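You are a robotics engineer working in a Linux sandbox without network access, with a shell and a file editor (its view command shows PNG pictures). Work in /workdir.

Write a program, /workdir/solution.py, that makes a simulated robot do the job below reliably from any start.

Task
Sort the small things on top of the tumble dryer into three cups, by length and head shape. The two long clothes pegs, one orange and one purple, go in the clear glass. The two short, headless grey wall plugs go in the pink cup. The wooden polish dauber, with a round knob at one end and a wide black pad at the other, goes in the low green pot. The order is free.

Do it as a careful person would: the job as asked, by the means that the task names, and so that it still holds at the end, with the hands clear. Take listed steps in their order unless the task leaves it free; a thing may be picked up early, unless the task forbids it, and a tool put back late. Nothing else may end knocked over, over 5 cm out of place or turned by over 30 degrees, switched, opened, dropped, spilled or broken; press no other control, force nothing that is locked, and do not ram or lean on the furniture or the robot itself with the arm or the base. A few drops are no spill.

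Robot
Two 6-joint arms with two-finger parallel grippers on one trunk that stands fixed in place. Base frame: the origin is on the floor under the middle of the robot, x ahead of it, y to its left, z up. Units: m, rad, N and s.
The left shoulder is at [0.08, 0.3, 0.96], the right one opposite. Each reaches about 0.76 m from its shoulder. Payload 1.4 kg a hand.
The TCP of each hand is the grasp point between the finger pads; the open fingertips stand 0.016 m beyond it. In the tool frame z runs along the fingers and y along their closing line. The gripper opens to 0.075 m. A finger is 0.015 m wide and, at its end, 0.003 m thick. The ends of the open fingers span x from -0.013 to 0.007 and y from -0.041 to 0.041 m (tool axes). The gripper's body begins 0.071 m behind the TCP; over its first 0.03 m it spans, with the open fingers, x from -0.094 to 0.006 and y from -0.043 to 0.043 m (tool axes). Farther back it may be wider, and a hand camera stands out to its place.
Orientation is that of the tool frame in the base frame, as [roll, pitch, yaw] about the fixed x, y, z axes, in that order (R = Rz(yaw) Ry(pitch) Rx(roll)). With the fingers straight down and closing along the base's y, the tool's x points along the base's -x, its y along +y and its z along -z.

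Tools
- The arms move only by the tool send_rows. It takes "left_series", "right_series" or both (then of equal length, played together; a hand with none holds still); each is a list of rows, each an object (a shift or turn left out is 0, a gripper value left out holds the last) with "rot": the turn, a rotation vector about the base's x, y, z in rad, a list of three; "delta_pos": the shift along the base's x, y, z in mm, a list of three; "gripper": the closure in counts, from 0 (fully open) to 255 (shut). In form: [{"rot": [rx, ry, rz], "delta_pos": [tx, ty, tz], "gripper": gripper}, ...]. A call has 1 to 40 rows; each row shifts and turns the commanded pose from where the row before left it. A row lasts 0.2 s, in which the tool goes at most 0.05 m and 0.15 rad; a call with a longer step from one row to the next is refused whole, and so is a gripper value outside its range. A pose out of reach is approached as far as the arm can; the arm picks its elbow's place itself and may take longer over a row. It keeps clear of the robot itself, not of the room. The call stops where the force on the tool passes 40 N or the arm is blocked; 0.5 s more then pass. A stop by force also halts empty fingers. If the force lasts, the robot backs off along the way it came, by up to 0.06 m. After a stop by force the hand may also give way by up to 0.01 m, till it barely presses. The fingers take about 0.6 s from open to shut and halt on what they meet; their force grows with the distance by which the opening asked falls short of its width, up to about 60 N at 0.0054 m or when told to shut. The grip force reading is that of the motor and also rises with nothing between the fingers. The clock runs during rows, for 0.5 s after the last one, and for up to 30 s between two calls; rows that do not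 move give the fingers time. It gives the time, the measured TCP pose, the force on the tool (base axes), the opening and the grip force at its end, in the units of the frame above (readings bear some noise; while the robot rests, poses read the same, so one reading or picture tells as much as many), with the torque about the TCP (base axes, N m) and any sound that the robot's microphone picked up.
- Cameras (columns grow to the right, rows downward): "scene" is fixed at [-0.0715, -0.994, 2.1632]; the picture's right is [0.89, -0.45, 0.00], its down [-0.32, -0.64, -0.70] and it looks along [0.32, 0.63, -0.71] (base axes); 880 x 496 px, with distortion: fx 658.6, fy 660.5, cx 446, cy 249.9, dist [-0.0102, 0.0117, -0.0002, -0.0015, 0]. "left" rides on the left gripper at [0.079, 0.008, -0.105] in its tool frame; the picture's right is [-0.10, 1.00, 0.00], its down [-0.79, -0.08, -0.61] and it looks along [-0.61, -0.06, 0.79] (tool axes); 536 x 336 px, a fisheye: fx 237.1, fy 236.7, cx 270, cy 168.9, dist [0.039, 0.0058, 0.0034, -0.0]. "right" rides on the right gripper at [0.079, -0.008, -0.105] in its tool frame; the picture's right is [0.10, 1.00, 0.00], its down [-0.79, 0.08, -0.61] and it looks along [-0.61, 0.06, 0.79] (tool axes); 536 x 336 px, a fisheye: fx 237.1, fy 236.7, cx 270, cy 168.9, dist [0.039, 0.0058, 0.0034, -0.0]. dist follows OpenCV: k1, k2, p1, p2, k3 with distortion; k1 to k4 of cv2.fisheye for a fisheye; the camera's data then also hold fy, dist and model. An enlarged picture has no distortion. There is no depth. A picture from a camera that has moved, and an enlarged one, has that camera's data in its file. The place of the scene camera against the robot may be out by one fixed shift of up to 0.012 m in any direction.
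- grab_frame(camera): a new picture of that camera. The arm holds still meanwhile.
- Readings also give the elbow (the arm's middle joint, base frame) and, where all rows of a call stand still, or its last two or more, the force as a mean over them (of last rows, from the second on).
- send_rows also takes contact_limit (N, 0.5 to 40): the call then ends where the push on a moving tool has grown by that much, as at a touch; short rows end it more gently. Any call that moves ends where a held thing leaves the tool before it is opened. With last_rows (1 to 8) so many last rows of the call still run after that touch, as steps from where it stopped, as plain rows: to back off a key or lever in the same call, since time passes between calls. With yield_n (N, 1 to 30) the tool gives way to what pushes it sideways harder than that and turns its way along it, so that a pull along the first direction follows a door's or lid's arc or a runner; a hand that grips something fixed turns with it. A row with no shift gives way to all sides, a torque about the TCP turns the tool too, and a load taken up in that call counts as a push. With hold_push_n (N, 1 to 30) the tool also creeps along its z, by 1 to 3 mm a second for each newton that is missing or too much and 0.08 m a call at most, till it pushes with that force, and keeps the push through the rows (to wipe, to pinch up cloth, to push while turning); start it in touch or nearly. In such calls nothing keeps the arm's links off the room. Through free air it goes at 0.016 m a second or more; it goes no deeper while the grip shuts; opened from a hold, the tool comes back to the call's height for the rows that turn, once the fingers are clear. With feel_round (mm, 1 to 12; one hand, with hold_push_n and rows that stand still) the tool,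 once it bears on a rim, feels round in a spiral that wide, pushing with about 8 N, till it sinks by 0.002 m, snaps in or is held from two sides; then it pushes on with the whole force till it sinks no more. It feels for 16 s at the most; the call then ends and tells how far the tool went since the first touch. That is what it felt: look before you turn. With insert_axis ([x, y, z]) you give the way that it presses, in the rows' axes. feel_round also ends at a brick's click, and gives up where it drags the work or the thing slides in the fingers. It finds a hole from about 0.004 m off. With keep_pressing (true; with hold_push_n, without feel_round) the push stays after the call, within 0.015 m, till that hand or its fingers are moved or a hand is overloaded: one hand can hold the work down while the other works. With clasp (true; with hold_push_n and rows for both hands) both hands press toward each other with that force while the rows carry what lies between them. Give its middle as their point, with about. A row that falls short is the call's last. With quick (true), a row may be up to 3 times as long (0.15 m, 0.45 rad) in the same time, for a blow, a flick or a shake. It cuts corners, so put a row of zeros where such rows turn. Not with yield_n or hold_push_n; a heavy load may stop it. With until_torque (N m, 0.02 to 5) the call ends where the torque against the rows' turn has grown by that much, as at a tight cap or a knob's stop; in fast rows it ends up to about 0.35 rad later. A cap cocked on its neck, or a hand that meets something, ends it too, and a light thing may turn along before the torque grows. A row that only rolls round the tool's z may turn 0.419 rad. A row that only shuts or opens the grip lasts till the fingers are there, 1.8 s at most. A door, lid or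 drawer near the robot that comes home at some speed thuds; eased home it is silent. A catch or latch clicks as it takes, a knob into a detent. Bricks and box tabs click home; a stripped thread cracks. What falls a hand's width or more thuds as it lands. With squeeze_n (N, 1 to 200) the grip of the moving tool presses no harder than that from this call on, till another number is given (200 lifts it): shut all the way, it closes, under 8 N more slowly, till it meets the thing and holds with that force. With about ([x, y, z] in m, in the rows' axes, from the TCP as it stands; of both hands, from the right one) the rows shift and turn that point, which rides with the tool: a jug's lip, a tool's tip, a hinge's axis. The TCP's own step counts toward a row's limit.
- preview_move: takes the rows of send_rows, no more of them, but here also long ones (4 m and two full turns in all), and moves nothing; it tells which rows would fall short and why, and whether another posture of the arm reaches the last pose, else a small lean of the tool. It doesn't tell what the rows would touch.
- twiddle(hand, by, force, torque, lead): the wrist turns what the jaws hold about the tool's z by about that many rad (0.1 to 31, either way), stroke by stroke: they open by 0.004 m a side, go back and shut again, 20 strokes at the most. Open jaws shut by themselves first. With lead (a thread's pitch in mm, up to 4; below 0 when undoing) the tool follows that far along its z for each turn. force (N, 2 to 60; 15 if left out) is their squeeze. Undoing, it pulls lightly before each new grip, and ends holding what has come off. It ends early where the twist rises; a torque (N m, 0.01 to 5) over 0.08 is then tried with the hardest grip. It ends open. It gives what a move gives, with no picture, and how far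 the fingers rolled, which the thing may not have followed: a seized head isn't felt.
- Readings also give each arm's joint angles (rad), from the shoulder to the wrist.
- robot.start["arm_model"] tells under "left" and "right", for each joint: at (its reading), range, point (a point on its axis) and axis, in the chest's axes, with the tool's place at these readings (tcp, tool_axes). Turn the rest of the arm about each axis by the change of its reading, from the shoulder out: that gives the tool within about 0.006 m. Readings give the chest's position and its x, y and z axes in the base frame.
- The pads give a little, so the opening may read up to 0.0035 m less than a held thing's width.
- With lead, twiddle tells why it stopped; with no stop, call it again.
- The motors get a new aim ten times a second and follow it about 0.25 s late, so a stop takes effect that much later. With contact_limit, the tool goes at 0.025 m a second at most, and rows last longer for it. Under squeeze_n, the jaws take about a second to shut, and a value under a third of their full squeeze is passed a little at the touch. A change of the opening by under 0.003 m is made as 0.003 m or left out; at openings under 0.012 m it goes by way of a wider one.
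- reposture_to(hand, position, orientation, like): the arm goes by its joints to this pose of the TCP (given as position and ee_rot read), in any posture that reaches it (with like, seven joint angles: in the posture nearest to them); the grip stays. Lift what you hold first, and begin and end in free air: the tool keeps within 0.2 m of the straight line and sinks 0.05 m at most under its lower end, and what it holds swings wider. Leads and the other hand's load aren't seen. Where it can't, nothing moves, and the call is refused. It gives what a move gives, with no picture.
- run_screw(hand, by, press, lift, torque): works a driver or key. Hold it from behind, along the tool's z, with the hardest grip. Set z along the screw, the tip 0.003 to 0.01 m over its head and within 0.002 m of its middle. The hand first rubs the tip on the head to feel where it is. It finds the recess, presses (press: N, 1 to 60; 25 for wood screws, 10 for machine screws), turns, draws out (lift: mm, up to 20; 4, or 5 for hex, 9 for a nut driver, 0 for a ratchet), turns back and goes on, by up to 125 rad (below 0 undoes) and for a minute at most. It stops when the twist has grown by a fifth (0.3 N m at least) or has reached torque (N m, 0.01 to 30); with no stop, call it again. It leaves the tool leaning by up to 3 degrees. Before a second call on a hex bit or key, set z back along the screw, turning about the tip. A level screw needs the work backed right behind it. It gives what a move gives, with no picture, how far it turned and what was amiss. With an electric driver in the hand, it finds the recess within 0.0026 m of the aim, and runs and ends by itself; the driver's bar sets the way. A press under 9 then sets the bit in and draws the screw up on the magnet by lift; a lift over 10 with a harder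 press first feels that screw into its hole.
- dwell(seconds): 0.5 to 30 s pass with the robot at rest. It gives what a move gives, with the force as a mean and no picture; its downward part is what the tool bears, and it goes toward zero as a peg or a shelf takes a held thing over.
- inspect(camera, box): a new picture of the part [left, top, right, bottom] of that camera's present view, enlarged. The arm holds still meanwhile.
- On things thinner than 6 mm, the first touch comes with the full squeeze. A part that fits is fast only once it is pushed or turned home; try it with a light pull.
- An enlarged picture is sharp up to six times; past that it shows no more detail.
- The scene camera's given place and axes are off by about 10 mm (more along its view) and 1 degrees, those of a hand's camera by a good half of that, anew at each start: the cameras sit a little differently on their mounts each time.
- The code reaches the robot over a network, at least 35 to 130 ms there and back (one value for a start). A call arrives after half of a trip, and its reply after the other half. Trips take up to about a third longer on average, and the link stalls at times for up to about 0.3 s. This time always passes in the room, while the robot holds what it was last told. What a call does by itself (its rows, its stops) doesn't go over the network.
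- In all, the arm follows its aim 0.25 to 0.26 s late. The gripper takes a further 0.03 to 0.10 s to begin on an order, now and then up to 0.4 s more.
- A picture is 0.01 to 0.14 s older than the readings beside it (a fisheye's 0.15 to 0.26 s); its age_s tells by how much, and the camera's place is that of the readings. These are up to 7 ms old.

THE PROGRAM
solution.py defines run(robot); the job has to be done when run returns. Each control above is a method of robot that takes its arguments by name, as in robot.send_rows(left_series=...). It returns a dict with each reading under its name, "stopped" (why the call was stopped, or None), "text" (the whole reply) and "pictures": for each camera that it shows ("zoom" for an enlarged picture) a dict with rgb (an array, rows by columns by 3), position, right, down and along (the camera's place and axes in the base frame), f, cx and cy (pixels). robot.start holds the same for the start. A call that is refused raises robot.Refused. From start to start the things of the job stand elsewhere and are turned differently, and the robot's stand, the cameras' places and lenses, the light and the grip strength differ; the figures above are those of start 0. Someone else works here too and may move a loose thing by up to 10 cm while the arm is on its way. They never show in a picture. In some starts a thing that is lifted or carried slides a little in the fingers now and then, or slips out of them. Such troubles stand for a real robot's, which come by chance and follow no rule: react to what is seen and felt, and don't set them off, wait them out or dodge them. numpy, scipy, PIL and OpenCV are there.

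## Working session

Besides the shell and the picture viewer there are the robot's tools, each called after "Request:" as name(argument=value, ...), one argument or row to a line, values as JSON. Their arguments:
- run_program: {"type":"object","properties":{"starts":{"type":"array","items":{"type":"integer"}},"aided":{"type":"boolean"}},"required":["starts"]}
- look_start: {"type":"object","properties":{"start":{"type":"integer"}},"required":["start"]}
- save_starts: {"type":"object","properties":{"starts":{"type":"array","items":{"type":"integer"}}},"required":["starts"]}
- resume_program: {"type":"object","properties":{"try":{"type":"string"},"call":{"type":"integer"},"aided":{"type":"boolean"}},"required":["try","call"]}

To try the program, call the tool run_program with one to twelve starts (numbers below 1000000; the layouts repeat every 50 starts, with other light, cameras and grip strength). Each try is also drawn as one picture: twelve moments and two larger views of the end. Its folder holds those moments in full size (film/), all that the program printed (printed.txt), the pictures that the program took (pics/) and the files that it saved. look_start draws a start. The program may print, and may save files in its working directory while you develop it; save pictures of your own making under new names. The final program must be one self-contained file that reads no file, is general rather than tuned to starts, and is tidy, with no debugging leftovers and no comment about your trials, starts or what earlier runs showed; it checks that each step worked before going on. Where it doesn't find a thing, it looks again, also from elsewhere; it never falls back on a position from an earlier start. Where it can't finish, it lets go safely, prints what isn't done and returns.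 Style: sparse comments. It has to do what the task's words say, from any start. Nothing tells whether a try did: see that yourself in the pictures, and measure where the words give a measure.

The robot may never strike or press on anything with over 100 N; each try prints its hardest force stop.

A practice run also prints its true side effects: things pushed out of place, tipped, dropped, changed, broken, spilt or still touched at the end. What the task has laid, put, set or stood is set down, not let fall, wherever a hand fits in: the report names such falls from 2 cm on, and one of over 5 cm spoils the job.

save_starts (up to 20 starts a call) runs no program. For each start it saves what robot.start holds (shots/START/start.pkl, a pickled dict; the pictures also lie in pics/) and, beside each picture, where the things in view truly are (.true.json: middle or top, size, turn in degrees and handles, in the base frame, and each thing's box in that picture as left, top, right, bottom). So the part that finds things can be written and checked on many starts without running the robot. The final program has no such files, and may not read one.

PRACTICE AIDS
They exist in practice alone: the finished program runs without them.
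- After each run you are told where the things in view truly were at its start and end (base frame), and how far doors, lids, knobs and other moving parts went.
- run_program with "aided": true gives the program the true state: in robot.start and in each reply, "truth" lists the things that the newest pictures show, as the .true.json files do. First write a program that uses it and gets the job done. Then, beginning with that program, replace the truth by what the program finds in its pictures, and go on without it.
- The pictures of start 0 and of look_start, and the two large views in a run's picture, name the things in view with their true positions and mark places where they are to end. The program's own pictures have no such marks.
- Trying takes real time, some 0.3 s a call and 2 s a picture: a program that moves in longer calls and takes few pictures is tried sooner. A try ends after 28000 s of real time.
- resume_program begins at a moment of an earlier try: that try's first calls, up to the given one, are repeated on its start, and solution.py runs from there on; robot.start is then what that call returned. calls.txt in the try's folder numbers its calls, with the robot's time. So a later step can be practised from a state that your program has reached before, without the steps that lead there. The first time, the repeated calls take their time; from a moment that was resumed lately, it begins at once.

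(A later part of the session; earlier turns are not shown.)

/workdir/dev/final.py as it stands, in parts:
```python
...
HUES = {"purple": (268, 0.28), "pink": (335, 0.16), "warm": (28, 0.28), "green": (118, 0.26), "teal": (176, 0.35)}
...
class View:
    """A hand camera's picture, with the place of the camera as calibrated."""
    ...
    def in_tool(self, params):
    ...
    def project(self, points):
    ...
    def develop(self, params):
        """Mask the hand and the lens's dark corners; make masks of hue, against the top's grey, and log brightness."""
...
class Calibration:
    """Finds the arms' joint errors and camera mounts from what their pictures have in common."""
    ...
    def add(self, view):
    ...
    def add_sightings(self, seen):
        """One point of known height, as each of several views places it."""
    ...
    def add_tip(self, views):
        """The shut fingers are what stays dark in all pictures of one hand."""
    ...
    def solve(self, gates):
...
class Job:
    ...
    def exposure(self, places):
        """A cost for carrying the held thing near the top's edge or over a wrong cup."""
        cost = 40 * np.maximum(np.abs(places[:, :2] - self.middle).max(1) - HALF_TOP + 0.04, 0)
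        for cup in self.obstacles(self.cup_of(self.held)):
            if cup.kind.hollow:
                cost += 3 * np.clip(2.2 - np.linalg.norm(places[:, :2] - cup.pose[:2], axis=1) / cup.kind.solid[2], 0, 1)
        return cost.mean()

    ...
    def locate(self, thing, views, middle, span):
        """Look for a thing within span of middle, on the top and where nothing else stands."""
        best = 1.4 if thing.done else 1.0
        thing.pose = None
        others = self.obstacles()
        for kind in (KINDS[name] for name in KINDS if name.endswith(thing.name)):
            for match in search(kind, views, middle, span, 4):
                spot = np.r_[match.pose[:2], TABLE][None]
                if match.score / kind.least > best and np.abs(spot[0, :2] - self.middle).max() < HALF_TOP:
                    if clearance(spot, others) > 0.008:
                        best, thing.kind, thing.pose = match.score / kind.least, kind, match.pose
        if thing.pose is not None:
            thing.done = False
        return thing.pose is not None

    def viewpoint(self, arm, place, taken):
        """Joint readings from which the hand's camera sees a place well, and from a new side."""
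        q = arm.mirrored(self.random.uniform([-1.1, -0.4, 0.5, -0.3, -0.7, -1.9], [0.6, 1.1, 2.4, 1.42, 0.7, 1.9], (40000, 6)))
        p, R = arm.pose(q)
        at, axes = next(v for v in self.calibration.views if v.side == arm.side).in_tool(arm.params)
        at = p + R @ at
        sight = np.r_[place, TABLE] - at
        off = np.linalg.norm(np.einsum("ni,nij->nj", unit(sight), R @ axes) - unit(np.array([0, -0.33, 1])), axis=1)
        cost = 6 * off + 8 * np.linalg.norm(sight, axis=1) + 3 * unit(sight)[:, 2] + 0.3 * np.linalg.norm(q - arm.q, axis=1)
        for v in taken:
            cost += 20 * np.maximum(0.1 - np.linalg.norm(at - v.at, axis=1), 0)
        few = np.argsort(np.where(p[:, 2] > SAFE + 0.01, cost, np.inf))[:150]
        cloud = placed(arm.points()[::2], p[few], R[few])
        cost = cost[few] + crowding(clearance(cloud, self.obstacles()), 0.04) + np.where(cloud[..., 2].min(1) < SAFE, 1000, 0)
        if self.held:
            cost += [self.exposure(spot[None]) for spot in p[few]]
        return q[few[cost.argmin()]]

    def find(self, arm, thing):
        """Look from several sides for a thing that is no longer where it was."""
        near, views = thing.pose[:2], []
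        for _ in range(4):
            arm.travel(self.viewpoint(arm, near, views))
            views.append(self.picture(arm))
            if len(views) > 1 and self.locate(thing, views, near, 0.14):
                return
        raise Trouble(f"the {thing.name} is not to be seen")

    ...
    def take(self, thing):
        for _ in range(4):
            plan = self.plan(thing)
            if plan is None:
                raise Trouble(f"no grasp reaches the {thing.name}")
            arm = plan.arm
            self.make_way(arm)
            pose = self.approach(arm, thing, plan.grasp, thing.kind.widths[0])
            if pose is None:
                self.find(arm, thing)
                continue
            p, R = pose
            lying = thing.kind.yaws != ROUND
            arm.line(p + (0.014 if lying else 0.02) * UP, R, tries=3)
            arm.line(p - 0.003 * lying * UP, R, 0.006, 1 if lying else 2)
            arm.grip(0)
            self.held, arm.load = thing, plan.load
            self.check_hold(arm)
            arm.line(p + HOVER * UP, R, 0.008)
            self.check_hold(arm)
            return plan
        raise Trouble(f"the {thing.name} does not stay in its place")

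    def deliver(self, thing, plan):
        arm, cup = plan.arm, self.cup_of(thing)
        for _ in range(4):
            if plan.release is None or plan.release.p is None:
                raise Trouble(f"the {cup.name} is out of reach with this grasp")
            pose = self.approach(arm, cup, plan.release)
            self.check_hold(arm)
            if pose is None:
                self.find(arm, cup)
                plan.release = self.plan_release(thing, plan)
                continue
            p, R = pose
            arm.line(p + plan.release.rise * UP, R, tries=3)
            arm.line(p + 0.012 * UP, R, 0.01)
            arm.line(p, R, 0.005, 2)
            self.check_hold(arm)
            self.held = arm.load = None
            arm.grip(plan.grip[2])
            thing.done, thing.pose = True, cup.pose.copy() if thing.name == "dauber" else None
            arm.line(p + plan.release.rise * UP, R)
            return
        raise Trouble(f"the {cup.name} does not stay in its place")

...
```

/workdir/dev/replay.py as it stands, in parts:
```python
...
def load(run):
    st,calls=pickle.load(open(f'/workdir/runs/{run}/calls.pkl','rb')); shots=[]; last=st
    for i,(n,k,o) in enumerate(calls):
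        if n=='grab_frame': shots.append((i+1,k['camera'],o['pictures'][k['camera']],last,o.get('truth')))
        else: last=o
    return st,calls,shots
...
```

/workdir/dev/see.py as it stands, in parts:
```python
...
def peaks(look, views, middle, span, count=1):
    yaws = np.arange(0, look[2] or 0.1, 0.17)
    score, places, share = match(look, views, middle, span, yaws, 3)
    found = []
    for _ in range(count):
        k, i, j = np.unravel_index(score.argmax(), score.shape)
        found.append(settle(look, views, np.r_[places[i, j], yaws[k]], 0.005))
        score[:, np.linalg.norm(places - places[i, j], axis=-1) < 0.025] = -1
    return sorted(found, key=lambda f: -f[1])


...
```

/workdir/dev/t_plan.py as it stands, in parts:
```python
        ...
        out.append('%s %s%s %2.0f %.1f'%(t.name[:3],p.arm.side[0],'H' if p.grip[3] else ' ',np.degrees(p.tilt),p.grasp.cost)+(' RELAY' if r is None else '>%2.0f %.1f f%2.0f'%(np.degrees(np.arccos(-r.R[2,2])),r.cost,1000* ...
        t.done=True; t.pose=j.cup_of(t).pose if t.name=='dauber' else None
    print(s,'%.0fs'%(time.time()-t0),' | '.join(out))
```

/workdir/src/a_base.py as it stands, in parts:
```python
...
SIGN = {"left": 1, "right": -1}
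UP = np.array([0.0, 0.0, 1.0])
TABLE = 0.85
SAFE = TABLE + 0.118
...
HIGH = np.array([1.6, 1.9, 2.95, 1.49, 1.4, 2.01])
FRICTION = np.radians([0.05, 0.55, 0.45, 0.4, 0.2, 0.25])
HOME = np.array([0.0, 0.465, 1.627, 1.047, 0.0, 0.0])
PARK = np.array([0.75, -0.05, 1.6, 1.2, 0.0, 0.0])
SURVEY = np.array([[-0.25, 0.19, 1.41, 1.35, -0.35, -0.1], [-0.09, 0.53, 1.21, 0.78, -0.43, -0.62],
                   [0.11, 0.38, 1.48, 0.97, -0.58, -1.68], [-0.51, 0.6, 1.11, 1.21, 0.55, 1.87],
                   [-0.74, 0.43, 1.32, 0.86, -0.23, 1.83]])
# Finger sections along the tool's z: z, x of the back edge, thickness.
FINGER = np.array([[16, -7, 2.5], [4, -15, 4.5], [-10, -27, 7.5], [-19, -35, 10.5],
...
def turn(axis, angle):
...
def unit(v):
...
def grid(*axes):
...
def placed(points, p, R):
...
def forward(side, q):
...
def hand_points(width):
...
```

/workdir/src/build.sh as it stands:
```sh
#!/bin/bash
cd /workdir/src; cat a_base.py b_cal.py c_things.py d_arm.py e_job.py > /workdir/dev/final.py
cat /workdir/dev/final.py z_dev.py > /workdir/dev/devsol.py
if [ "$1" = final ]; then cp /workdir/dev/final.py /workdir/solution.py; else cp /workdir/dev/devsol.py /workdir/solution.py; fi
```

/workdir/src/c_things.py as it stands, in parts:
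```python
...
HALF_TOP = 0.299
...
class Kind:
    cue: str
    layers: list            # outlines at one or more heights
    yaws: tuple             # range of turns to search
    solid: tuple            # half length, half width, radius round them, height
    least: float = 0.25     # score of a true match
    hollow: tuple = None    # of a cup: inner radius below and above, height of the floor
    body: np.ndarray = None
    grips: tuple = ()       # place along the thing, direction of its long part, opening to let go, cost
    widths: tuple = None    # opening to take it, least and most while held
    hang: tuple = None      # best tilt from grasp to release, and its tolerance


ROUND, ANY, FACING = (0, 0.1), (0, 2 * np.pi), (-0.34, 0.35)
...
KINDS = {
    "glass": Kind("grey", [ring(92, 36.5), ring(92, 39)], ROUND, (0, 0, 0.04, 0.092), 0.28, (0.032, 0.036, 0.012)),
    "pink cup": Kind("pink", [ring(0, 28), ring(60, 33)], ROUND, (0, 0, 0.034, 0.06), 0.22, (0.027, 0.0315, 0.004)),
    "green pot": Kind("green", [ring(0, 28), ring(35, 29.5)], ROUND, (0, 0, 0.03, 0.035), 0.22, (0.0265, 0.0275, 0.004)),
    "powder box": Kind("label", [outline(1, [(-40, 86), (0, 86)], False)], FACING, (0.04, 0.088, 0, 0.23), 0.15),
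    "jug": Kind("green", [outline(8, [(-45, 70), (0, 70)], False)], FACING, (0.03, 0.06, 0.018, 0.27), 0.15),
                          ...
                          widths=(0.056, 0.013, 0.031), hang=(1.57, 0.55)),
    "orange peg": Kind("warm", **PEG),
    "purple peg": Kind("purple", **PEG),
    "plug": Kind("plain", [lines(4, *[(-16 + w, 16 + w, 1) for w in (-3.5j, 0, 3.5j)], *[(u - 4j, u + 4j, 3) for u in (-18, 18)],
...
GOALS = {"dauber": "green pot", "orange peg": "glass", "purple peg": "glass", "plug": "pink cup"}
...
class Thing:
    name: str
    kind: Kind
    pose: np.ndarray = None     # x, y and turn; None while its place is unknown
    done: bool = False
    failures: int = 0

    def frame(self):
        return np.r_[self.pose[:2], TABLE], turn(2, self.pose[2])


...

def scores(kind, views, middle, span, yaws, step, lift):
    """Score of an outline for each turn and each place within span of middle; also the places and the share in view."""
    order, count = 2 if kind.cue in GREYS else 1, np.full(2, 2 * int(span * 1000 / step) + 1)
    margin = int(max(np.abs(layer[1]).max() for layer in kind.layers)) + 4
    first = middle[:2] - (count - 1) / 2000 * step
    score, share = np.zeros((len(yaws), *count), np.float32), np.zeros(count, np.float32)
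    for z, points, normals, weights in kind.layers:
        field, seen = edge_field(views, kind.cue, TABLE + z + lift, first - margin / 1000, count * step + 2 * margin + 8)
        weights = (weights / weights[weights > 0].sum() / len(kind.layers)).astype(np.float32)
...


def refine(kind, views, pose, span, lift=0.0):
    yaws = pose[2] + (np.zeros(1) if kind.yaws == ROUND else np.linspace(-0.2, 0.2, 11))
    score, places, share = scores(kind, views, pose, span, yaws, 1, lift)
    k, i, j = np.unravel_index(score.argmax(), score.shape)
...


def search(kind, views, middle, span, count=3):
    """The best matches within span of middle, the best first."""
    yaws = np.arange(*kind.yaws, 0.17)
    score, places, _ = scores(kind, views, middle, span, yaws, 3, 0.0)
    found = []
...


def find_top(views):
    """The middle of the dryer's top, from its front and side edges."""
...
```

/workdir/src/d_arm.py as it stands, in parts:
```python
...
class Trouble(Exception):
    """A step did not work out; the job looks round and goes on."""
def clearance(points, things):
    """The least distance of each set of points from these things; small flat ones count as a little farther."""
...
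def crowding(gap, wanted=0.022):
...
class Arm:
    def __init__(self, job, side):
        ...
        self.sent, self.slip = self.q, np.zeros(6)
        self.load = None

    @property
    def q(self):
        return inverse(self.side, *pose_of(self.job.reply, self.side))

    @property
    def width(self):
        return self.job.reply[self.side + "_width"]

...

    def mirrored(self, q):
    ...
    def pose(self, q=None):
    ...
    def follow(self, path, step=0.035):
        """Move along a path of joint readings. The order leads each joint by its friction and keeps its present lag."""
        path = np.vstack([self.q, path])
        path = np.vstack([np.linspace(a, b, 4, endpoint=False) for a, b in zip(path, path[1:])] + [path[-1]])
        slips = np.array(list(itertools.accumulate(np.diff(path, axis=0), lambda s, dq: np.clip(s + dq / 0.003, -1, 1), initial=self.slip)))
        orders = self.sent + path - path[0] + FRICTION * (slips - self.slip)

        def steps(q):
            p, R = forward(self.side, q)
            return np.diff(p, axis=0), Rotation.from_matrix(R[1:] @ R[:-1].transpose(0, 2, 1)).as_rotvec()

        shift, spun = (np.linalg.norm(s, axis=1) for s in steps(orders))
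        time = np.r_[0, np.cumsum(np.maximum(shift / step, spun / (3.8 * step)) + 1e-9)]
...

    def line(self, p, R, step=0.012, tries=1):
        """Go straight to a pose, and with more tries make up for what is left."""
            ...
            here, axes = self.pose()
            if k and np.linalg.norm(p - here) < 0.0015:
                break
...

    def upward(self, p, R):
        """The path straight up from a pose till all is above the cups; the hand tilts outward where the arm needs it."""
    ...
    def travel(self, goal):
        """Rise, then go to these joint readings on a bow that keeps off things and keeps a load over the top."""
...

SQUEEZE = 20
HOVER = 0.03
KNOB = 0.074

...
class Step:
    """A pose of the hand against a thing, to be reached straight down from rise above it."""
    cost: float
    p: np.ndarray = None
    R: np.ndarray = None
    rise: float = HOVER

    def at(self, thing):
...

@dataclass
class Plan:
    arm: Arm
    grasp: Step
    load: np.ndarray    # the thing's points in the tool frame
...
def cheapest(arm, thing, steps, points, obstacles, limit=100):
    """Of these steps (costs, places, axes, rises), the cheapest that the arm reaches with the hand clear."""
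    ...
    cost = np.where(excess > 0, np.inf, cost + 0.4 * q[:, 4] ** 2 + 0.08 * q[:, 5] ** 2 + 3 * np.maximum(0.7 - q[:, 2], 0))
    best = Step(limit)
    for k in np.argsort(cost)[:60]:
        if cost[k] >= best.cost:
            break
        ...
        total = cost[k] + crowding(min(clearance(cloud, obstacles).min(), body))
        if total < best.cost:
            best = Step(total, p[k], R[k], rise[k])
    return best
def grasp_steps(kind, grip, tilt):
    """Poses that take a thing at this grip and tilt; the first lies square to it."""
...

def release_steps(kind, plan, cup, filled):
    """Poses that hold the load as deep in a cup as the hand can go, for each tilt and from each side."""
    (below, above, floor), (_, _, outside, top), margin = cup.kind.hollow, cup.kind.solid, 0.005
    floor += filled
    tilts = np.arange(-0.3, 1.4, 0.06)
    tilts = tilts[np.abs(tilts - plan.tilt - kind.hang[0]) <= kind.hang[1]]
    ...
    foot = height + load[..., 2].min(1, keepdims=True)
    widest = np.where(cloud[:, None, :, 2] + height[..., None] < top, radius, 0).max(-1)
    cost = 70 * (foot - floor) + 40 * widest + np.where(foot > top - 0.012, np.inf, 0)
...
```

View /workdir/dev/m.png

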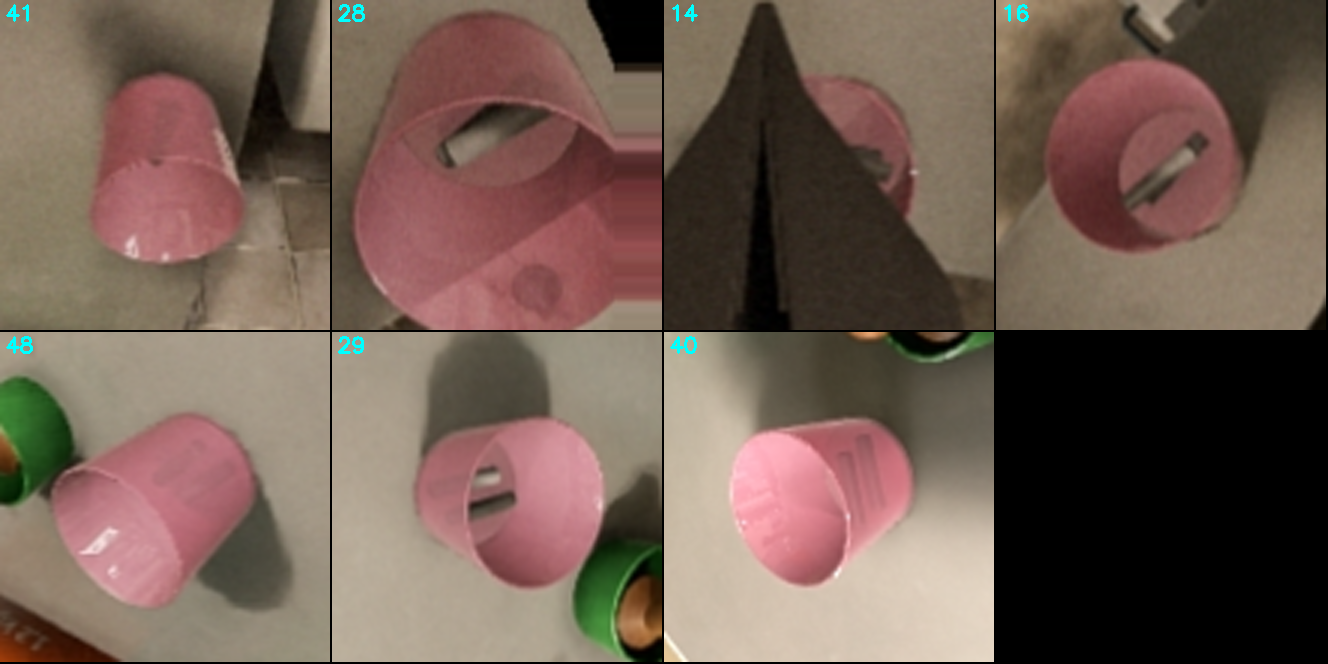

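```bash
cd /workdir/src; python - <<'E'
import re
def sub(f,a,b):
    s=open(f).read(); assert s.count(a)==1,(f,a,s.count(a)); open(f,'w').write(s.replace(a,b))
sub('a_base.py',"FRICTION = np.radians([0.05, 0.55, 0.45, 0.4, 0.2, 0.25])","FRICTION = np.radians([0.16, 0.68, 0.48, 0.38, 0.2, 0.25])")
# cups carry their own rim height; the pot counts as tall as the dauber in it
sub('c_things.py',"hollow: tuple = None    # of a cup: inner radius below and above, height of the floor","hollow: tuple = None    # of a cup: inner radius below and above, height of the floor and of the rim")
sub('c_things.py',"(0.032, 0.036, 0.012))","(0.032, 0.036, 0.012, 0.092))")
sub('c_things.py',"(0.027, 0.0315, 0.004))","(0.027, 0.0315, 0.004, 0.06))")
sub('c_things.py',"(0, 0, 0.03, 0.035), 0.22, (0.0265, 0.0275, 0.004))","(0, 0, 0.03, 0.09), 0.22, (0.0265, 0.0275, 0.004, 0.035))")
sub('c_things.py',"def scores(kind, views, middle, span, yaws, step, lift):","def scores(kind, views, middle, span, yaws, step):")
sub('c_things.py',"TABLE + z + lift,","TABLE + z,")
sub('c_things.py',"def refine(kind, views, pose, span, lift=0.0):","def refine(kind, views, pose, span):")
sub('c_things.py',"yaws, 1, lift)","yaws, 1)")
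sub('c_things.py',"yaws, 3, 0.0)","yaws, 3)")
sub('c_things.py','''def find_top(views):''','''def colour_inside(thing, cup, views):
    """How well the views agree that some spot in a cup has the thing's colour."""
    across = np.arange(-0.028, 0.03, 0.004)
    spots = grid(across, across, np.arange(0.02, 0.08, 0.004))
    spots = spots[np.hypot(spots[:, 0], spots[:, 1]) < cup.kind.hollow[0]] + cup.frame()[0]
    votes, seen = 0, 1
    for v in views:
        uv = v.project(spots)[None].astype(np.float32)
        free = cv2.remap(v.free, uv, None, cv2.INTER_NEAREST)
        votes, seen = votes + free * cv2.remap(v.cues[thing.kind.cue], uv, None, cv2.INTER_LINEAR), seen + free
    return np.max(votes / seen)


def find_top(views):''')
sub('d_arm.py','''        """Move along a path of joint readings. The order leads each joint by its friction and keeps its present lag."""
        path = np.vstack([self.q, path])
        path = np.vstack([np.linspace(a, b, 4, endpoint=False) for a, b in zip(path, path[1:])] + [path[-1]])
        slips = np.array(list(itertools.accumulate(np.diff(path, axis=0), lambda s, dq: np.clip(s + dq / 0.003, -1, 1), initial=self.slip)))
        orders = self.sent + path - path[0] + FRICTION * (slips - self.slip)

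        def steps(q):
            p, R = forward(self.side, q)
            return np.diff(p, axis=0), Rotation.from_matrix(R[1:] @ R[:-1].transpose(0, 2, 1)).as_rotvec()

''','''        """Move along a path of joint readings. The order leads each joint by its friction; other lag fades on the way."""
        def steps(q):
            p, R = forward(self.side, q)
            return np.diff(p, axis=0), Rotation.from_matrix(R[1:] @ R[:-1].transpose(0, 2, 1)).as_rotvec()

        path = np.vstack([self.q, path])
        path = np.vstack([np.linspace(a, b, 4, endpoint=False) for a, b in zip(path, path[1:])] + [path[-1]])
        slips = np.array(list(itertools.accumulate(np.diff(path, axis=0), lambda s, dq: np.clip(s + dq / 0.003, -1, 1), initial=self.slip)))
        way = np.r_[0, np.cumsum(np.linalg.norm(steps(path)[0], axis=1))][:, None]
        # A share of the other lag is put down to not knowing just where the order stands.
        lag = 0.8 * (self.sent - path[0] - FRICTION * self.slip)
        orders = path + FRICTION * slips + lag * np.exp(-way / 0.02)
''')
sub('d_arm.py',"            if k and np.linalg.norm(p - here) < 0.0015:","            if k and np.linalg.norm((p - here) * [1, 1, 0.5]) < 0.0018:")
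sub('d_arm.py',"    (below, above, floor), (_, _, outside, top), margin = cup.kind.hollow, cup.kind.solid, 0.005","    (below, above, floor, top), outside, margin = cup.kind.hollow, cup.kind.solid[2], 0.005")
sub('d_arm.py',"    widest = np.where(cloud[:, None, :, 2] + height[..., None] < top, radius, 0).max(-1)","    widest = np.where((cloud[:, None, :, 2] + height[..., None] < top) & (radius < outside), radius, 0).max(-1)")
E
cat > e_job.py <<'E'


# ---------------------------------------------------------------- the job

class Job:
    def __init__(self, robot):
        self.robot, self.reply = robot, robot.start
        self.calibration = Calibration()
        self.arms = [Arm(self, side) for side in SIGN]
        self.fixtures = {name: Thing(name, KINDS[name]) for name in ("glass", "pink cup", "green pot", "powder box", "jug", "salt")}
        self.items = [Thing(name, KINDS[name]) for name in ("dauber", "orange peg", "purple peg", "plug", "plug")]
        self.middle, self.held = None, None
        self.random = np.random.default_rng(0)

    def cup_of(self, thing):
        return self.fixtures[GOALS[thing.name]]

    def obstacles(self, *apart):
        carried = self.held and self.held.thing
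        return [t for t in [*self.fixtures.values(), *self.items] if t.pose is not None and t not in (carried, *apart)]

    def exposure(self, places):
        """A cost for carrying the held thing near the top's edge or over a wrong cup."""
        cost = 40 * np.maximum(np.abs(places[:, :2] - self.middle).max(1) - HALF_TOP + 0.04, 0)
        for cup in self.obstacles(self.cup_of(self.held.thing)):
            if cup.kind.hollow:
                cost += 3 * np.clip(2.2 - np.linalg.norm(places[:, :2] - cup.pose[:2], axis=1) / cup.kind.solid[2], 0, 1)
        return cost.mean()

    # Looking

    def picture(self, arm):
        view = View(self.robot.grab_frame(camera=arm.side)["pictures"][arm.side], arm.side, self.reply, arm.params, arm.load)
        if len(self.calibration.views) < 36:
            self.calibration.add(view)
            if self.middle is not None:
                self.calibration.solve([0.006, 0.003, 0.002])
        return view

    def make_way(self, arm):
        for other in self.arms:
            if other is not arm:
                other.travel(other.mirrored(PARK))

    def look_round(self, afresh):
        """Pictures of the whole top by both hands: from the usual places, or from new ones."""
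        views = []
        for arm in self.arms:
            self.make_way(arm)
            for q, part in zip(arm.mirrored(SURVEY), PARTS * [1, SIGN[arm.side]]):
                arm.travel(self.viewpoint(arm, self.middle + part, views) if afresh else q)
                arm.grip(0)
                views.append(self.picture(arm))
        return views

    def survey(self):
        views = self.look_round(False)
        if self.middle is None:
            self.calibrate(views)
        self.take_stock(views)
        for _ in range(2):
            if any(t.pose is None and not t.done and t.kind.yaws != FACING for t in [*self.fixtures.values(), *self.items]):
                self.take_stock(self.look_round(True), anew=False)

    def calibrate(self, views):
        calibration = self.calibration
        for side in SIGN:
            calibration.add(View(self.robot.start["pictures"][side], side, self.robot.start, calibration.params[side]))
            calibration.add_tip([v for v in views if v.side == side])
        calibration.solve([0.06, 0.06, 0.03, 0.03, 0.015, 0.015, 0.008, 0.004, 0.004] + [0.002] * 5)
        for v in views:
            v.develop(calibration.params[v.side])
        self.middle = find_top(views)
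        self.take_stock(views)
        for thing in self.obstacles():
            if thing.kind.yaws != FACING:
                level = TABLE + np.mean([layer[0] for layer in thing.kind.layers])
                matches = [(v, refine(thing.kind, [v], thing.pose, 0.01)) for v in views
                           if np.linalg.norm(thing.pose[:2] - v.at[:2]) < 1.5 * (v.at[2] - level)]
                calibration.add_sightings([(v, np.r_[m.pose[:2], level]) for v, m in matches if m.score > 0.3 and m.share > 0.7])
        calibration.solve([0.004, 0.002, 0.002, 0.002])

    def take_stock(self, views, anew=True):
        """Find what stands on the top, and see which of the coloured things are in their cups."""
        things = [t for t in [*self.fixtures.values(), *sorted(self.items, key=lambda t: t.done)] if anew or t.pose is None]
        for thing in things:
            thing.pose = None
        for thing in things:
            self.locate(thing, views, self.middle, HALF_TOP)
            if thing in self.items and thing.pose is None and thing.kind.cue in HUES and self.cup_of(thing).pose is not None:
                thing.done = colour_inside(thing, self.cup_of(thing), views) > (0.25 if thing.done else 0.5)

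    def locate(self, thing, views, middle, span):
        """Look for a thing within span of middle, on the top and where nothing else stands."""
        best = 1.4 if thing.done else 1.0
        thing.pose = None
        others = self.obstacles()
        for kind in (KINDS[name] for name in KINDS if name.endswith(thing.name)):
            for match in search(kind, views, middle, span, 4):
                spot = np.r_[match.pose[:2], TABLE][None]
                if match.score / kind.least > best and np.abs(spot[0, :2] - self.middle).max() < HALF_TOP:
                    if clearance(spot, others) > 0.008:
                        best, thing.kind, thing.pose = match.score / kind.least, kind, match.pose
        if thing.pose is not None:
            thing.done = False
        return thing.pose is not None

    def viewpoint(self, arm, place, taken):
        """Joint readings from which the hand's camera sees a place well, and from a new side."""
        q = arm.mirrored(self.random.uniform([-1.1, -0.4, 0.5, -0.3, -0.7, -1.9], [0.6, 1.1, 2.4, 1.42, 0.7, 1.9], (40000, 6)))
        p, R = arm.pose(q)
        at, axes = next(v for v in self.calibration.views if v.side == arm.side).in_tool(arm.params)
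        at = p + R @ at
        sight = np.r_[place, TABLE] - at
        off = np.linalg.norm(np.einsum("ni,nij->nj", unit(sight), R @ axes) - unit(np.array([0, -0.33, 1])), axis=1)
        cost = 6 * off + 8 * np.linalg.norm(sight, axis=1) + 3 * unit(sight)[:, 2] + 0.3 * np.linalg.norm(q - arm.q, axis=1)
        for v in taken:
            cost += 20 * np.maximum(0.1 - np.linalg.norm(at - v.at, axis=1), 0)
        few = np.argsort(np.where(p[:, 2] > SAFE + 0.01, cost, np.inf))[:150]
        cloud = placed(arm.points()[::2], p[few], R[few])
        cost = cost[few] + crowding(clearance(cloud, self.obstacles()), 0.04) + np.where(cloud[..., 2].min(1) < SAFE, 1000, 0)
        if self.held:
            cost += [self.exposure(spot[None]) for spot in p[few]]
        return q[few[cost.argmin()]]

    def find(self, arm, thing):
        """Look from several sides for a thing that is no longer where it was."""
        near, views = thing.pose[:2], []
        for _ in range(4):
            arm.travel(self.viewpoint(arm, near, views))
            views.append(self.picture(arm))
            if len(views) > 1 and self.locate(thing, views, near, 0.14):
                return
        raise Trouble(f"the {thing.name} is not to be seen")

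    def still_there(self, thing, view):
        """Whether a view has the thing in its place, which it refines: least along a slanting line of sight."""
        seen = refine(thing.kind, [view], thing.pose, 0.016)
        if seen.share < 0.25:
            return True
        sight, shift = unit(thing.frame()[0] - view.at)[:2], seen.pose - thing.pose
        shift[:2] -= sight * (shift[:2] @ sight)
        if seen.score < 0.8 * thing.kind.least * seen.share or np.linalg.norm(shift[:2]) > 0.01:
            return False
        thing.pose = thing.pose + shift
        return True

    # Planning

    def plan_release(self, plan, limit=100):
        cup = self.cup_of(plan.thing)
        filled = 0.006 * sum(t.done and self.cup_of(t) is cup for t in self.items)
        points = np.vstack([plan.load, hand_points(plan.grip[2])])
        return cheapest(plan.arm, cup, release_steps(plan, cup, filled), points, self.obstacles(plan.thing, cup), limit)

    def plan(self, thing):
        """The best grasp that also allows the release; else the best grasp at all."""
        kind, plans = thing.kind, []
        tilts = np.arange(0, 1.35, 0.12) if kind.yaws == ROUND else np.arange(-0.45, 0.95, 0.15)
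        for arm, grip, tilt in itertools.product(self.arms, kind.grips, tilts):
            steps = grasp_steps(kind, grip, tilt)
            grasp = cheapest(arm, thing, steps, hand_points(kind.widths[0]), self.obstacles())
            if grasp:
                plans.append(Plan(thing, arm, grasp, (kind.body - steps[1][0]) @ steps[2][0], tilt, grip))
        if not plans:
            raise Trouble(f"no grasp reaches the {thing.name}")
        plans.sort(key=lambda plan: plan.grasp.cost)
        best, limit = plans[0], 100
        for plan in plans:
            release = plan.grasp.cost < limit and self.plan_release(plan, limit - plan.grasp.cost)
            if release:
                best, plan.release, limit = plan, release, plan.grasp.cost + release.cost
        return best

    # Doing

    def approach(self, arm, thing, step, opening=None):
        """Come down to just above a step's pose, looking on the way. False if the thing has moved."""
        def above():
            p, R = step.at(thing)
            return arm.upward(p + step.rise * UP, R)

        arm.travel(above()[-1])
        if opening:
            arm.grip(opening)
        if not self.still_there(thing, self.picture(arm)):
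            return False
        arm.follow(above()[::-1], 0.018)
        return self.still_there(thing, self.picture(arm))

    def check_hold(self):
        if self.held.arm.width < EMPTY:
            raise Trouble(f"the {self.held.thing.name} has slipped out")

    def open_and_rise(self, arm, opening, rise):
        self.held = None
        arm.grip(opening)
        p, R = arm.pose()
        arm.line(p + rise * UP, R)

    def take(self, thing):
        for _ in range(4):
            plan = self.plan(thing)
            arm, (opening, least, most) = plan.arm, thing.kind.widths
            self.make_way(arm)
            if not self.approach(arm, thing, plan.grasp, opening):
                self.find(arm, thing)
                continue
            p, R = plan.grasp.at(thing)
            lying = thing.kind.yaws != ROUND
            arm.line(p + (0.016 if lying else 0.022) * UP, R, tries=3)
            arm.line(p - 0.004 * lying * UP, R, 0.006, 1 if lying else 2)
            arm.grip(0)
            if not least < arm.width < most:
                self.open_and_rise(arm, opening, HOVER)
                raise Trouble(f"the fingers missed the {thing.name}")
            self.held = plan
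            arm.line(p + HOVER * UP, R, 0.008)
            return self.check_hold()
        raise Trouble(f"the {thing.name} does not stay in its place")

    def deliver(self):
        plan = self.held
        thing, arm, cup = plan.thing, plan.arm, self.cup_of(plan.thing)
        for _ in range(4):
            if not plan.release:
                raise Trouble(f"the {cup.name} is out of reach with this grasp")
            there = self.approach(arm, cup, plan.release)
            self.check_hold()
            if not there:
                self.find(arm, cup)
                plan.release = self.plan_release(plan)
                continue
            p, R = plan.release.at(cup)
            arm.line(p + plan.release.rise * UP, R, tries=3)
            arm.line(p + 0.012 * UP, R, 0.01)
            arm.line(p, R, 0.005, 2)
            self.check_hold()
            thing.done, thing.pose = True, None
            return self.open_and_rise(arm, plan.grip[2], plan.release.rise)
        raise Trouble(f"the {cup.name} does not stay in its place")

    def put_down(self):
        """Lay what is still held on a free spot that both arms reach, the same way up as it lay."""
        plan = self.held
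        if plan and plan.arm.width > EMPTY:
            arm, top = plan.arm, Thing("top", None, np.r_[self.middle, 0])
            spots = grid(np.arange(-0.22, 0.05, 0.02), np.arange(-0.22, 0.23, 0.02), np.arange(0, 2 * np.pi, 0.4))
            origin, axes = spots * [1, 1, 0], turn(2, spots[:, 2])
            places = origin + top.frame()[0]
            cost = 15 * np.hypot(places[:, 0] - 0.43, places[:, 1]) + crowding(clearance(places[:, None], self.obstacles()), 0.12)
            steps = cost, origin + axes @ plan.grasp.p, axes @ plan.grasp.R, np.full(len(spots), HOVER)
            p, R = (cheapest(arm, top, steps, arm.points(), self.obstacles(), np.inf)).at(top)
            above = arm.upward(p + HOVER * UP, R)
            arm.travel(above[-1])
            arm.follow(above[::-1], 0.018)
            arm.line(p - 0.002 * UP, R, 0.006)
            self.open_and_rise(arm, plan.thing.kind.widths[0], HOVER)
        self.held = None

    def next_thing(self):
        ready = [t for t in self.items if t.pose is not None and self.cup_of(t).pose is not None and t.tries < 6]
        return min(ready, key=lambda t: t.tries, default=None)

    def work(self):
        """Sort what there is, then look at the top again, until a look finds nothing left to do."""
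        for _ in range(16):
            try:
                self.put_down()
                self.survey()
                if not self.next_thing():
                    break
                while thing := self.next_thing():
                    thing.tries += 1
                    self.take(thing)
                    self.deliver()
            except (Trouble, self.robot.Refused) as trouble:
                print(f"Looking again: {trouble}")

    def finish(self):
        try:
            self.put_down()
            self.make_way(None)
        except (Trouble, self.robot.Refused) as trouble:
            print(f"The hands are not clear: {trouble}")
        for thing in self.items:
            if not thing.done:
                where = "was not found" if thing.pose is None else "is still on the top"
                print(f"Not done: the {thing.name} for the {GOALS[thing.name]} {where}")


def run(robot):
    job = Job(robot)
    job.work()
    job.finish()
E
python - <<'E'
def sub(f,a,b):
    s=open(f).read(); assert s.count(a)==1,(f,a,s.count(a)); open(f,'w').write(s.replace(a,b))
sub('c_things.py',"    failures: int = 0","    tries: int = 0")
sub('d_arm.py',"        self.load = None\n","")
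sub('d_arm.py','''    @property
    def params(self):''','''    @property
    def load(self):
        return self.job.held.load if self.job.held and self.job.held.arm is self else None

    @property
    def params(self):''')
sub('d_arm.py','''    cost: float
    p: np.ndarray = None
    R: np.ndarray = None
    rise: float = HOVER
''','''    cost: float
    p: np.ndarray
    R: np.ndarray
    rise: float
''')
sub('d_arm.py','''class Plan:
    arm: Arm''','''class Plan:
    thing: Thing
    arm: Arm''')
sub('d_arm.py',"    best = Step(limit)\n","    best = None\n")
sub('d_arm.py',"        if cost[k] >= best.cost:","        if cost[k] >= limit:")
sub('d_arm.py','''        if total < best.cost:
            best = Step(total, p[k], R[k], rise[k])''','''        if total < limit:
            best, limit = Step(total, p[k], R[k], rise[k]), total''')
sub('d_arm.py','''def release_steps(kind, plan, cup, filled):''','''def release_steps(plan, cup, filled):''')
sub('d_arm.py','''    floor += filled
''','''    kind, floor = plan.thing.kind, floor + filled
''')
sub('d_arm.py',"SQUEEZE = 20\n","SQUEEZE = 20\nEMPTY = 0.003\n")
sub('a_base.py',"# Finger sections","PARTS = np.array([[-0.2, 0.2], [0.0, 0.22], [0.08, 0.08], [-0.08, 0.05], [-0.22, 0.03]])\n# Finger sections")
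E
cat > z_dev.py <<'E'


# ======== development only
import pickle as _pk, time as _tm
np.set_printoptions(precision=1, suppress=True, linewidth=200)
_LOG = []
def _log(*a): _LOG.append(' '.join(map(str, a)))
class _Rec:
    def __init__(s, r): s.r, s.start, s.Refused, s.calls = r, r.start, r.Refused, []
    def __getattr__(s, n):
        def f(**k):
            out = getattr(s.r, n)(**k); s.calls.append((n, k, out)); return out
        return f
def _wrap(cls, name, after):
    f = getattr(cls, name)
    def g(self, *a, **k):
        t0 = _tm.process_time(); out = f(self, *a, **k); after(self, out, _tm.process_time() - t0, *a, **k); return out
    setattr(cls, name, g)
def _mm(p): return np.round(np.asarray(p) * 1000, 1)
def _where(t): return '%s %s%s' % (t.name, None if t.pose is None else np.r_[_mm(t.pose[:2]), np.degrees(t.pose[2])].round().astype(int), '*' * int(t.done))
def _n(j): return '@%d' % len(j.robot.calls)
def _rel(p):
    r = p.release
    return r and 'rel %.1f tilt %.0f z %.0f foot %.0f' % (r.cost, np.degrees(np.arccos(-r.R[2, 2])), r.p[2] * 1000, 1000 * placed(p.load, r.p, r.R)[:, 2].min())
def _hook():
    _wrap(Job, 'take_stock', lambda j, o, dt, v, **k: _log('STOCK', _n(j), ' | '.join(map(_where, [*j.fixtures.values(), *j.items]))))
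    _wrap(Job, 'find', lambda j, o, dt, a, t: _log('FOUND', _n(j), _where(t)))
    _wrap(Job, 'plan', lambda j, p, dt, t: _log('PLAN', _n(j), t.name, p.arm.side, 'tilt %.0f' % np.degrees(p.tilt), p.grip[0], 'cost %.1f' % p.grasp.cost, _rel(p)))
    _wrap(Arm, 'line', lambda a, o, dt, p, R, *x, **k: _log('   line', _n(a.job), _mm(p), 'err', _mm(a.pose()[0] - p), np.degrees(Rotation.from_matrix(a.pose()[1] @ R.T).as_rotvec()), 'F', a.job.reply[a.side + '_force'], 'w', a.width))
    _wrap(Arm, 'grip', lambda a, o, dt, w: (w or a.width > .002) and _log('   grip', _n(a.job), w, a.width, a.job.reply[a.side + '_grasp_force']))
    _wrap(Job, 'calibrate', lambda j, o, dt, v: _log('CAL', _mm(j.middle), *[np.r_[np.degrees(p[:6]), _mm(p[18:])] for p in j.calibration.params.values()]))
    f = Job.still_there
    def st(j, thing, view):
        p0 = thing.pose.copy(); m = refine(thing.kind, [view], p0, .016); out = f(j, thing, view)
        _log('   see', _n(j), thing.name, 'score %.2f share %.2f' % (m.score, m.share), 'single', _mm((m.pose - p0)[:2]), 'used', _mm((thing.pose - p0)[:2]), '%.0f°' % np.degrees((thing.pose - p0)[2]), '' if out else 'MOVED'); return out
    Job.still_there = st
    ci = colour_inside
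    def ci2(thing, cup, views):
        out = ci(thing, cup, views); _log('   inside', thing.name, '%.2f' % out); return out
    globals()['colour_inside'] = ci2
    Trouble.__init__ = lambda s, m: (_log('TROUBLE', m), Exception.__init__(s, m))[1]
_hook()
_run = run
def run(robot):
    rec = _Rec(robot)
    try: _run(rec)
    except BaseException:
        import traceback; _log(traceback.format_exc()); raise
    finally:
        open('log.txt', 'w').write('\n'.join(_LOG) + '\n'); _pk.dump((robot.start, rec.calls), open('calls.pkl', 'wb'))
E
bash build.sh; cd ../dev; sed -i "s/t.done=True; t.pose=j.cup_of(t).pose if t.name=='dauber' else None/t.done=True; t.pose=None/" t_plan.py; python t_plan.py 0 40 | cut -c1-190
```

```text
0 1s dau r  28 1.6>28 0.7 f 0 | ora r  -26 2.1>34 1.1 f 1 | pur rH -26 1.8>31 1.2 f 7 | plu l   9 0.1>34 2.1 f16 | plu l  -9 0.2>24 1.2 f 9
1 1s dau l  28 1.6>28 0.7 f 0 | ora r  -9 1.2>62 2.7 f15 | pur r  -9 1.0>62 2.3 f15 | plu l  -26 1.0>28 1.3 f 4 | plu l  -17 0.3>28 1.0 f 6
2 1s dau r  48 1.8>52 0.8 f 0 | ora r  -9 0.2>48 1.8 f11 | pur r  -9 0.2>48 1.4 f11 | plu l  -26 1.1>38 1.7 f 8 | plu l  -9 0.1>38 1.3 f11
3 1s dau r  48 1.9>48 0.7 f 0 | ora rH -26 1.9>34 1.7 f 8 | pur r  -17 0.9>41 1.1 f 6 | plu l  -9 0.4>48 2.1 f15 | plu l  -9 0.2>48 1.7 f15
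4 1s dau l  62 2.1>76 5.0 f 0 | ora r  26 0.5>76 4.3 f33 | pur r  -17 0.6>48 1.3 f 7 | plu l  17 0.9>34 2.4 f18 | plu l  17 0.3>34 1.9 f18
5 1s dau r  28 1.6>31 0.8 f 0 | ora r  -9 2.5>48 1.8 f11 | pur rH -0 1.6>52 2.5 f23 | plu l  -0 0.1>31 1.9 f13 | plu l   9 0.1>34 1.7 f16
6 0s dau l  55 2.0>58 1.0 f 0 | ora r  26 0.6>76 4.3 f33 | pur r  -17 0.5>48 1.3 f 7 | plu l   9 0.2>34 2.1 f16
7 1s dau l  48 1.8>52 0.8 f 0 | ora r  26 0.5>76 4.3 f33 | pur r  -0 0.6>52 2.0 f16 | plu l  -17 0.4>31 1.5 f 7 | plu l   9 0.2>34 1.7 f16
8 1s dau l  48 1.8>48 0.7 f 0 | ora r  -26 2.1>38 1.2 f 1 | pur r  -9 1.2>48 1.4 f11 | plu l   9 0.2>34 2.1 f16 | plu l  -17 0.6>28 1.0 f 6
9 1s dau l  21 1.4>21 0.7 f 0 | ora r  -0 0.6>52 2.4 f16 | pur r   9 0.3>58 2.6 f21 | plu l  17 0.3>34 2.4 f18 | plu l  -17 0.4>28 1.0 f 6
10 1s dau l  62 2.1>76 5.0 f 0 | ora r  -9 0.5>58 2.5 f13 | pur r  -9 0.4>58 2.0 f13 | plu l  -0 0.4>58 2.9 f22 | plu l  -0 0.1>58 2.5 f22
12 1s dau r  48 1.8>48 0.7 f 0 | ora r  -17 1.3>38 1.3 f 0 | pur r   9 0.2>58 2.6 f21 | plu l  -17 0.6>24 1.4 f 6 | plu l  -9 0.3>24 1.2 f 9
13 1s dau l  55 2.0>58 1.0 f 0 | ora r  -17 0.5>45 1.5 f 6 | pur l  -9 0.9>58 2.0 f13 | plu l  -17 1.7>24 1.4 f 6 | plu l  -17 0.3>28 1.0 f 6
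14 1s dau l  48 1.8>52 0.8 f 0 | ora r  -0 0.2>65 3.0 f19 | pur rH -0 1.2>62 2.8 f25 | plu l  -17 0.4>31 1.5 f 7 | plu l  -17 0.4>31 1.1 f 7
15 1s dau l  55 2.0>72 3.0 f 0 | ora r  -0 0.2>52 2.4 f16 | pur r  -17 0.6>41 1.1 f 6 | plu l  17 0.4>58 3.2 f30 | plu l  17 0.3>58 2.7 f30
16 1s dau l  34 1.7>38 0.8 f 0 | ora r  17 0.5>65 3.6 f27 | pur r  -9 0.7>48 1.4 f11 | plu l  -17 0.4>24 1.4 f 6 | plu l  -17 0.3>28 1.0 f 6
17 1s dau r  55 2.0>58 1.0 f 0 | ora r  -17 1.9>41 1.5 f 6 | pur rH -17 1.6>41 1.6 f12 | plu l  -17 0.4>24 1.4 f 6 | plu l  -17 0.6>28 1.0 f 6
18 1s dau r  62 2.1>62 1.1 f 0 | ora r  -26 3.4>38 1.2 f 1 | pur rH -9 1.2>45 2.0 f17 | plu l   9 0.2>45 2.3 f18 | plu l  -9 0.3>45 1.6 f14
19 1s dau l  41 1.8>41 0.7 f 0 | ora l  -0 0.3>62 2.7 f18 | pur r  -9 1.5>48 1.4 f11 | plu l  -9 0.2>24 1.6 f 9 | plu l  17 0.3>34 1.9 f18
20 1s dau l  41 1.8>41 0.7 f 0 | ora l  -9 0.5>55 2.2 f12 | pur l  -9 0.5>55 1.8 f12 | plu l  -17 0.4>24 1.4 f 6 | plu l  26 0.5>38 2.3 f21
21 1s dau l  55 2.0>58 1.0 f 0 | ora r  -0 2.9>52 2.4 f16 | pur r  17 0.3>65 3.2 f27 | plu l  -9 0.1>24 1.6 f 9 | plu l  -17 0.6>28 1.0 f 6
22 1s dau r  62 2.1>65 1.3 f 0 | ora r  17 0.4>65 3.6 f27 | pur r  -9 0.4>48 1.4 f11 | plu l  34 0.7>48 3.0 f26 | plu l  26 0.4>48 2.3 f23
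23 1s dau l  41 1.8>45 0.8 f 0 | ora r  -17 1.1>38 1.3 f 0 | pur l  -9 0.5>55 1.8 f12 | plu l  -9 0.3>38 1.7 f11 | plu l  -9 0.2>38 1.3 f11
24 1s dau r  41 1.8>41 0.7 f 0 | ora r  -17 0.5>38 1.3 f 0 | pur r  -17 0.7>41 1.1 f 6 | plu l  -9 0.2>28 1.6 f 9 | plu l  -0 0.2>31 1.5 f13
25 1s dau l  41 1.8>41 0.7 f 0 | ora r   9 0.7>58 3.0 f21 | pur r  -17 0.8>41 1.1 f 6 | plu l  -0 0.1>31 1.9 f13 | plu l  26 2.1>38 2.3 f21
26 1s dau l  41 1.8>45 0.8 f 0 | ora r  -0 0.7>52 2.4 f16 | pur r  26 0.5>76 3.8 f33 | plu l  -17 0.4>24 1.4 f 6 | plu l  -17 0.3>28 1.0 f 6
27 1s dau l  41 1.8>41 0.7 f 0 | ora r  -9 0.7>48 1.8 f11 | pur r  -17 0.7>52 1.5 f 8 | plu l  -9 0.2>41 1.9 f13 | plu l  -9 0.3>41 1.5 f13
28 1s dau l  62 2.1>62 1.1 f 0 | ora r  -17 0.5>38 1.3 f 0 | pur rH -0 1.2>52 2.5 f23 | plu l  -0 0.1>31 1.9 f13 | plu l  17 0.8>34 1.9 f18
29 1s dau r  48 1.8>52 0.8 f 0 | ora r   9 0.3>58 3.0 f21 | pur r  -17 0.4>41 1.1 f 6 | plu l  -17 0.4>31 1.5 f 7 | plu l  -17 0.6>31 1.1 f 7
30 1s dau r  62 2.1>76 5.0 f 0 | ora r  -9 0.5>58 2.5 f13 | pur r  17 0.4>65 3.2 f27 | plu l  43 1.0>69 6.1 f40 | plu l  43 1.0>69 5.7 f40
31 1s dau l  62 2.1>69 1.5 f 0 | ora rH  9 1.2>62 3.5 f28 | pur rH 26 1.5>72 4.1 f38 | plu l  -26 0.8>34 1.5 f 6 | plu l  -0 0.1>34 1.5 f14
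32 1s dau l  41 1.8>45 0.8 f 0 | ora rH -17 1.7>38 2.0 f12 | pur r  -26 0.9>41 1.2 f 6 | plu l  -17 0.4>24 1.4 f 6 | plu l   9 0.2>34 1.7 f16
33 1s dau r  48 1.8>52 0.9 f 0 | ora rH -26 1.9>31 1.7 f 7 | pur rH -26 1.9>31 1.2 f 7 | plu l   9 0.2>52 2.4 f20 | plu l  -17 0.9>52 1.9 f16
34 1s dau r  55 2.0>65 1.5 f 0 | ora r  -17 1.1>38 1.3 f 0 | pur r  -17 0.9>41 1.1 f 6 | plu l  -17 0.4>24 1.4 f 6 | plu l  26 0.5>38 2.3 f21
35 1s dau l  28 1.6>31 0.8 f 0 | ora r  -26 1.7>34 1.1 f 1 | pur r  -0 0.8>52 2.0 f16 | plu l  -0 0.2>31 1.9 f13 | plu l  -17 0.3>28 1.0 f 6
36 1s dau r  48 1.8>52 0.8 f 0 | ora r   9 0.2>58 3.0 f21 | pur rH -26 1.7>31 1.2 f 7 | plu l  -9 0.1>24 1.6 f 9 | plu l  -17 0.5>28 1.0 f 6
37 1s dau r  55 2.0>55 0.8 f 0 | ora r  -17 0.5>38 1.3 f 0 | pur l  -9 1.0>58 2.0 f13 | plu l   9 0.2>34 2.1 f16 | plu l  -0 0.1>31 1.5 f13
38 1s dau r  55 2.0>55 1.0 f 0 | ora r  -0 0.7>52 2.4 f16 | pur rH -26 1.8>31 1.2 f 7 | plu l  -9 0.5>31 1.6 f10 | plu l  -9 0.4>31 1.2 f10
39 1s dau l  55 2.0>52 0.8 f 0 | ora rH -9 1.4>45 2.4 f17 | pur rH -26 1.9>31 1.2 f 7 | plu l  -17 0.5>31 1.5 f 7 | plu l  17 0.3>34 1.9 f18
```

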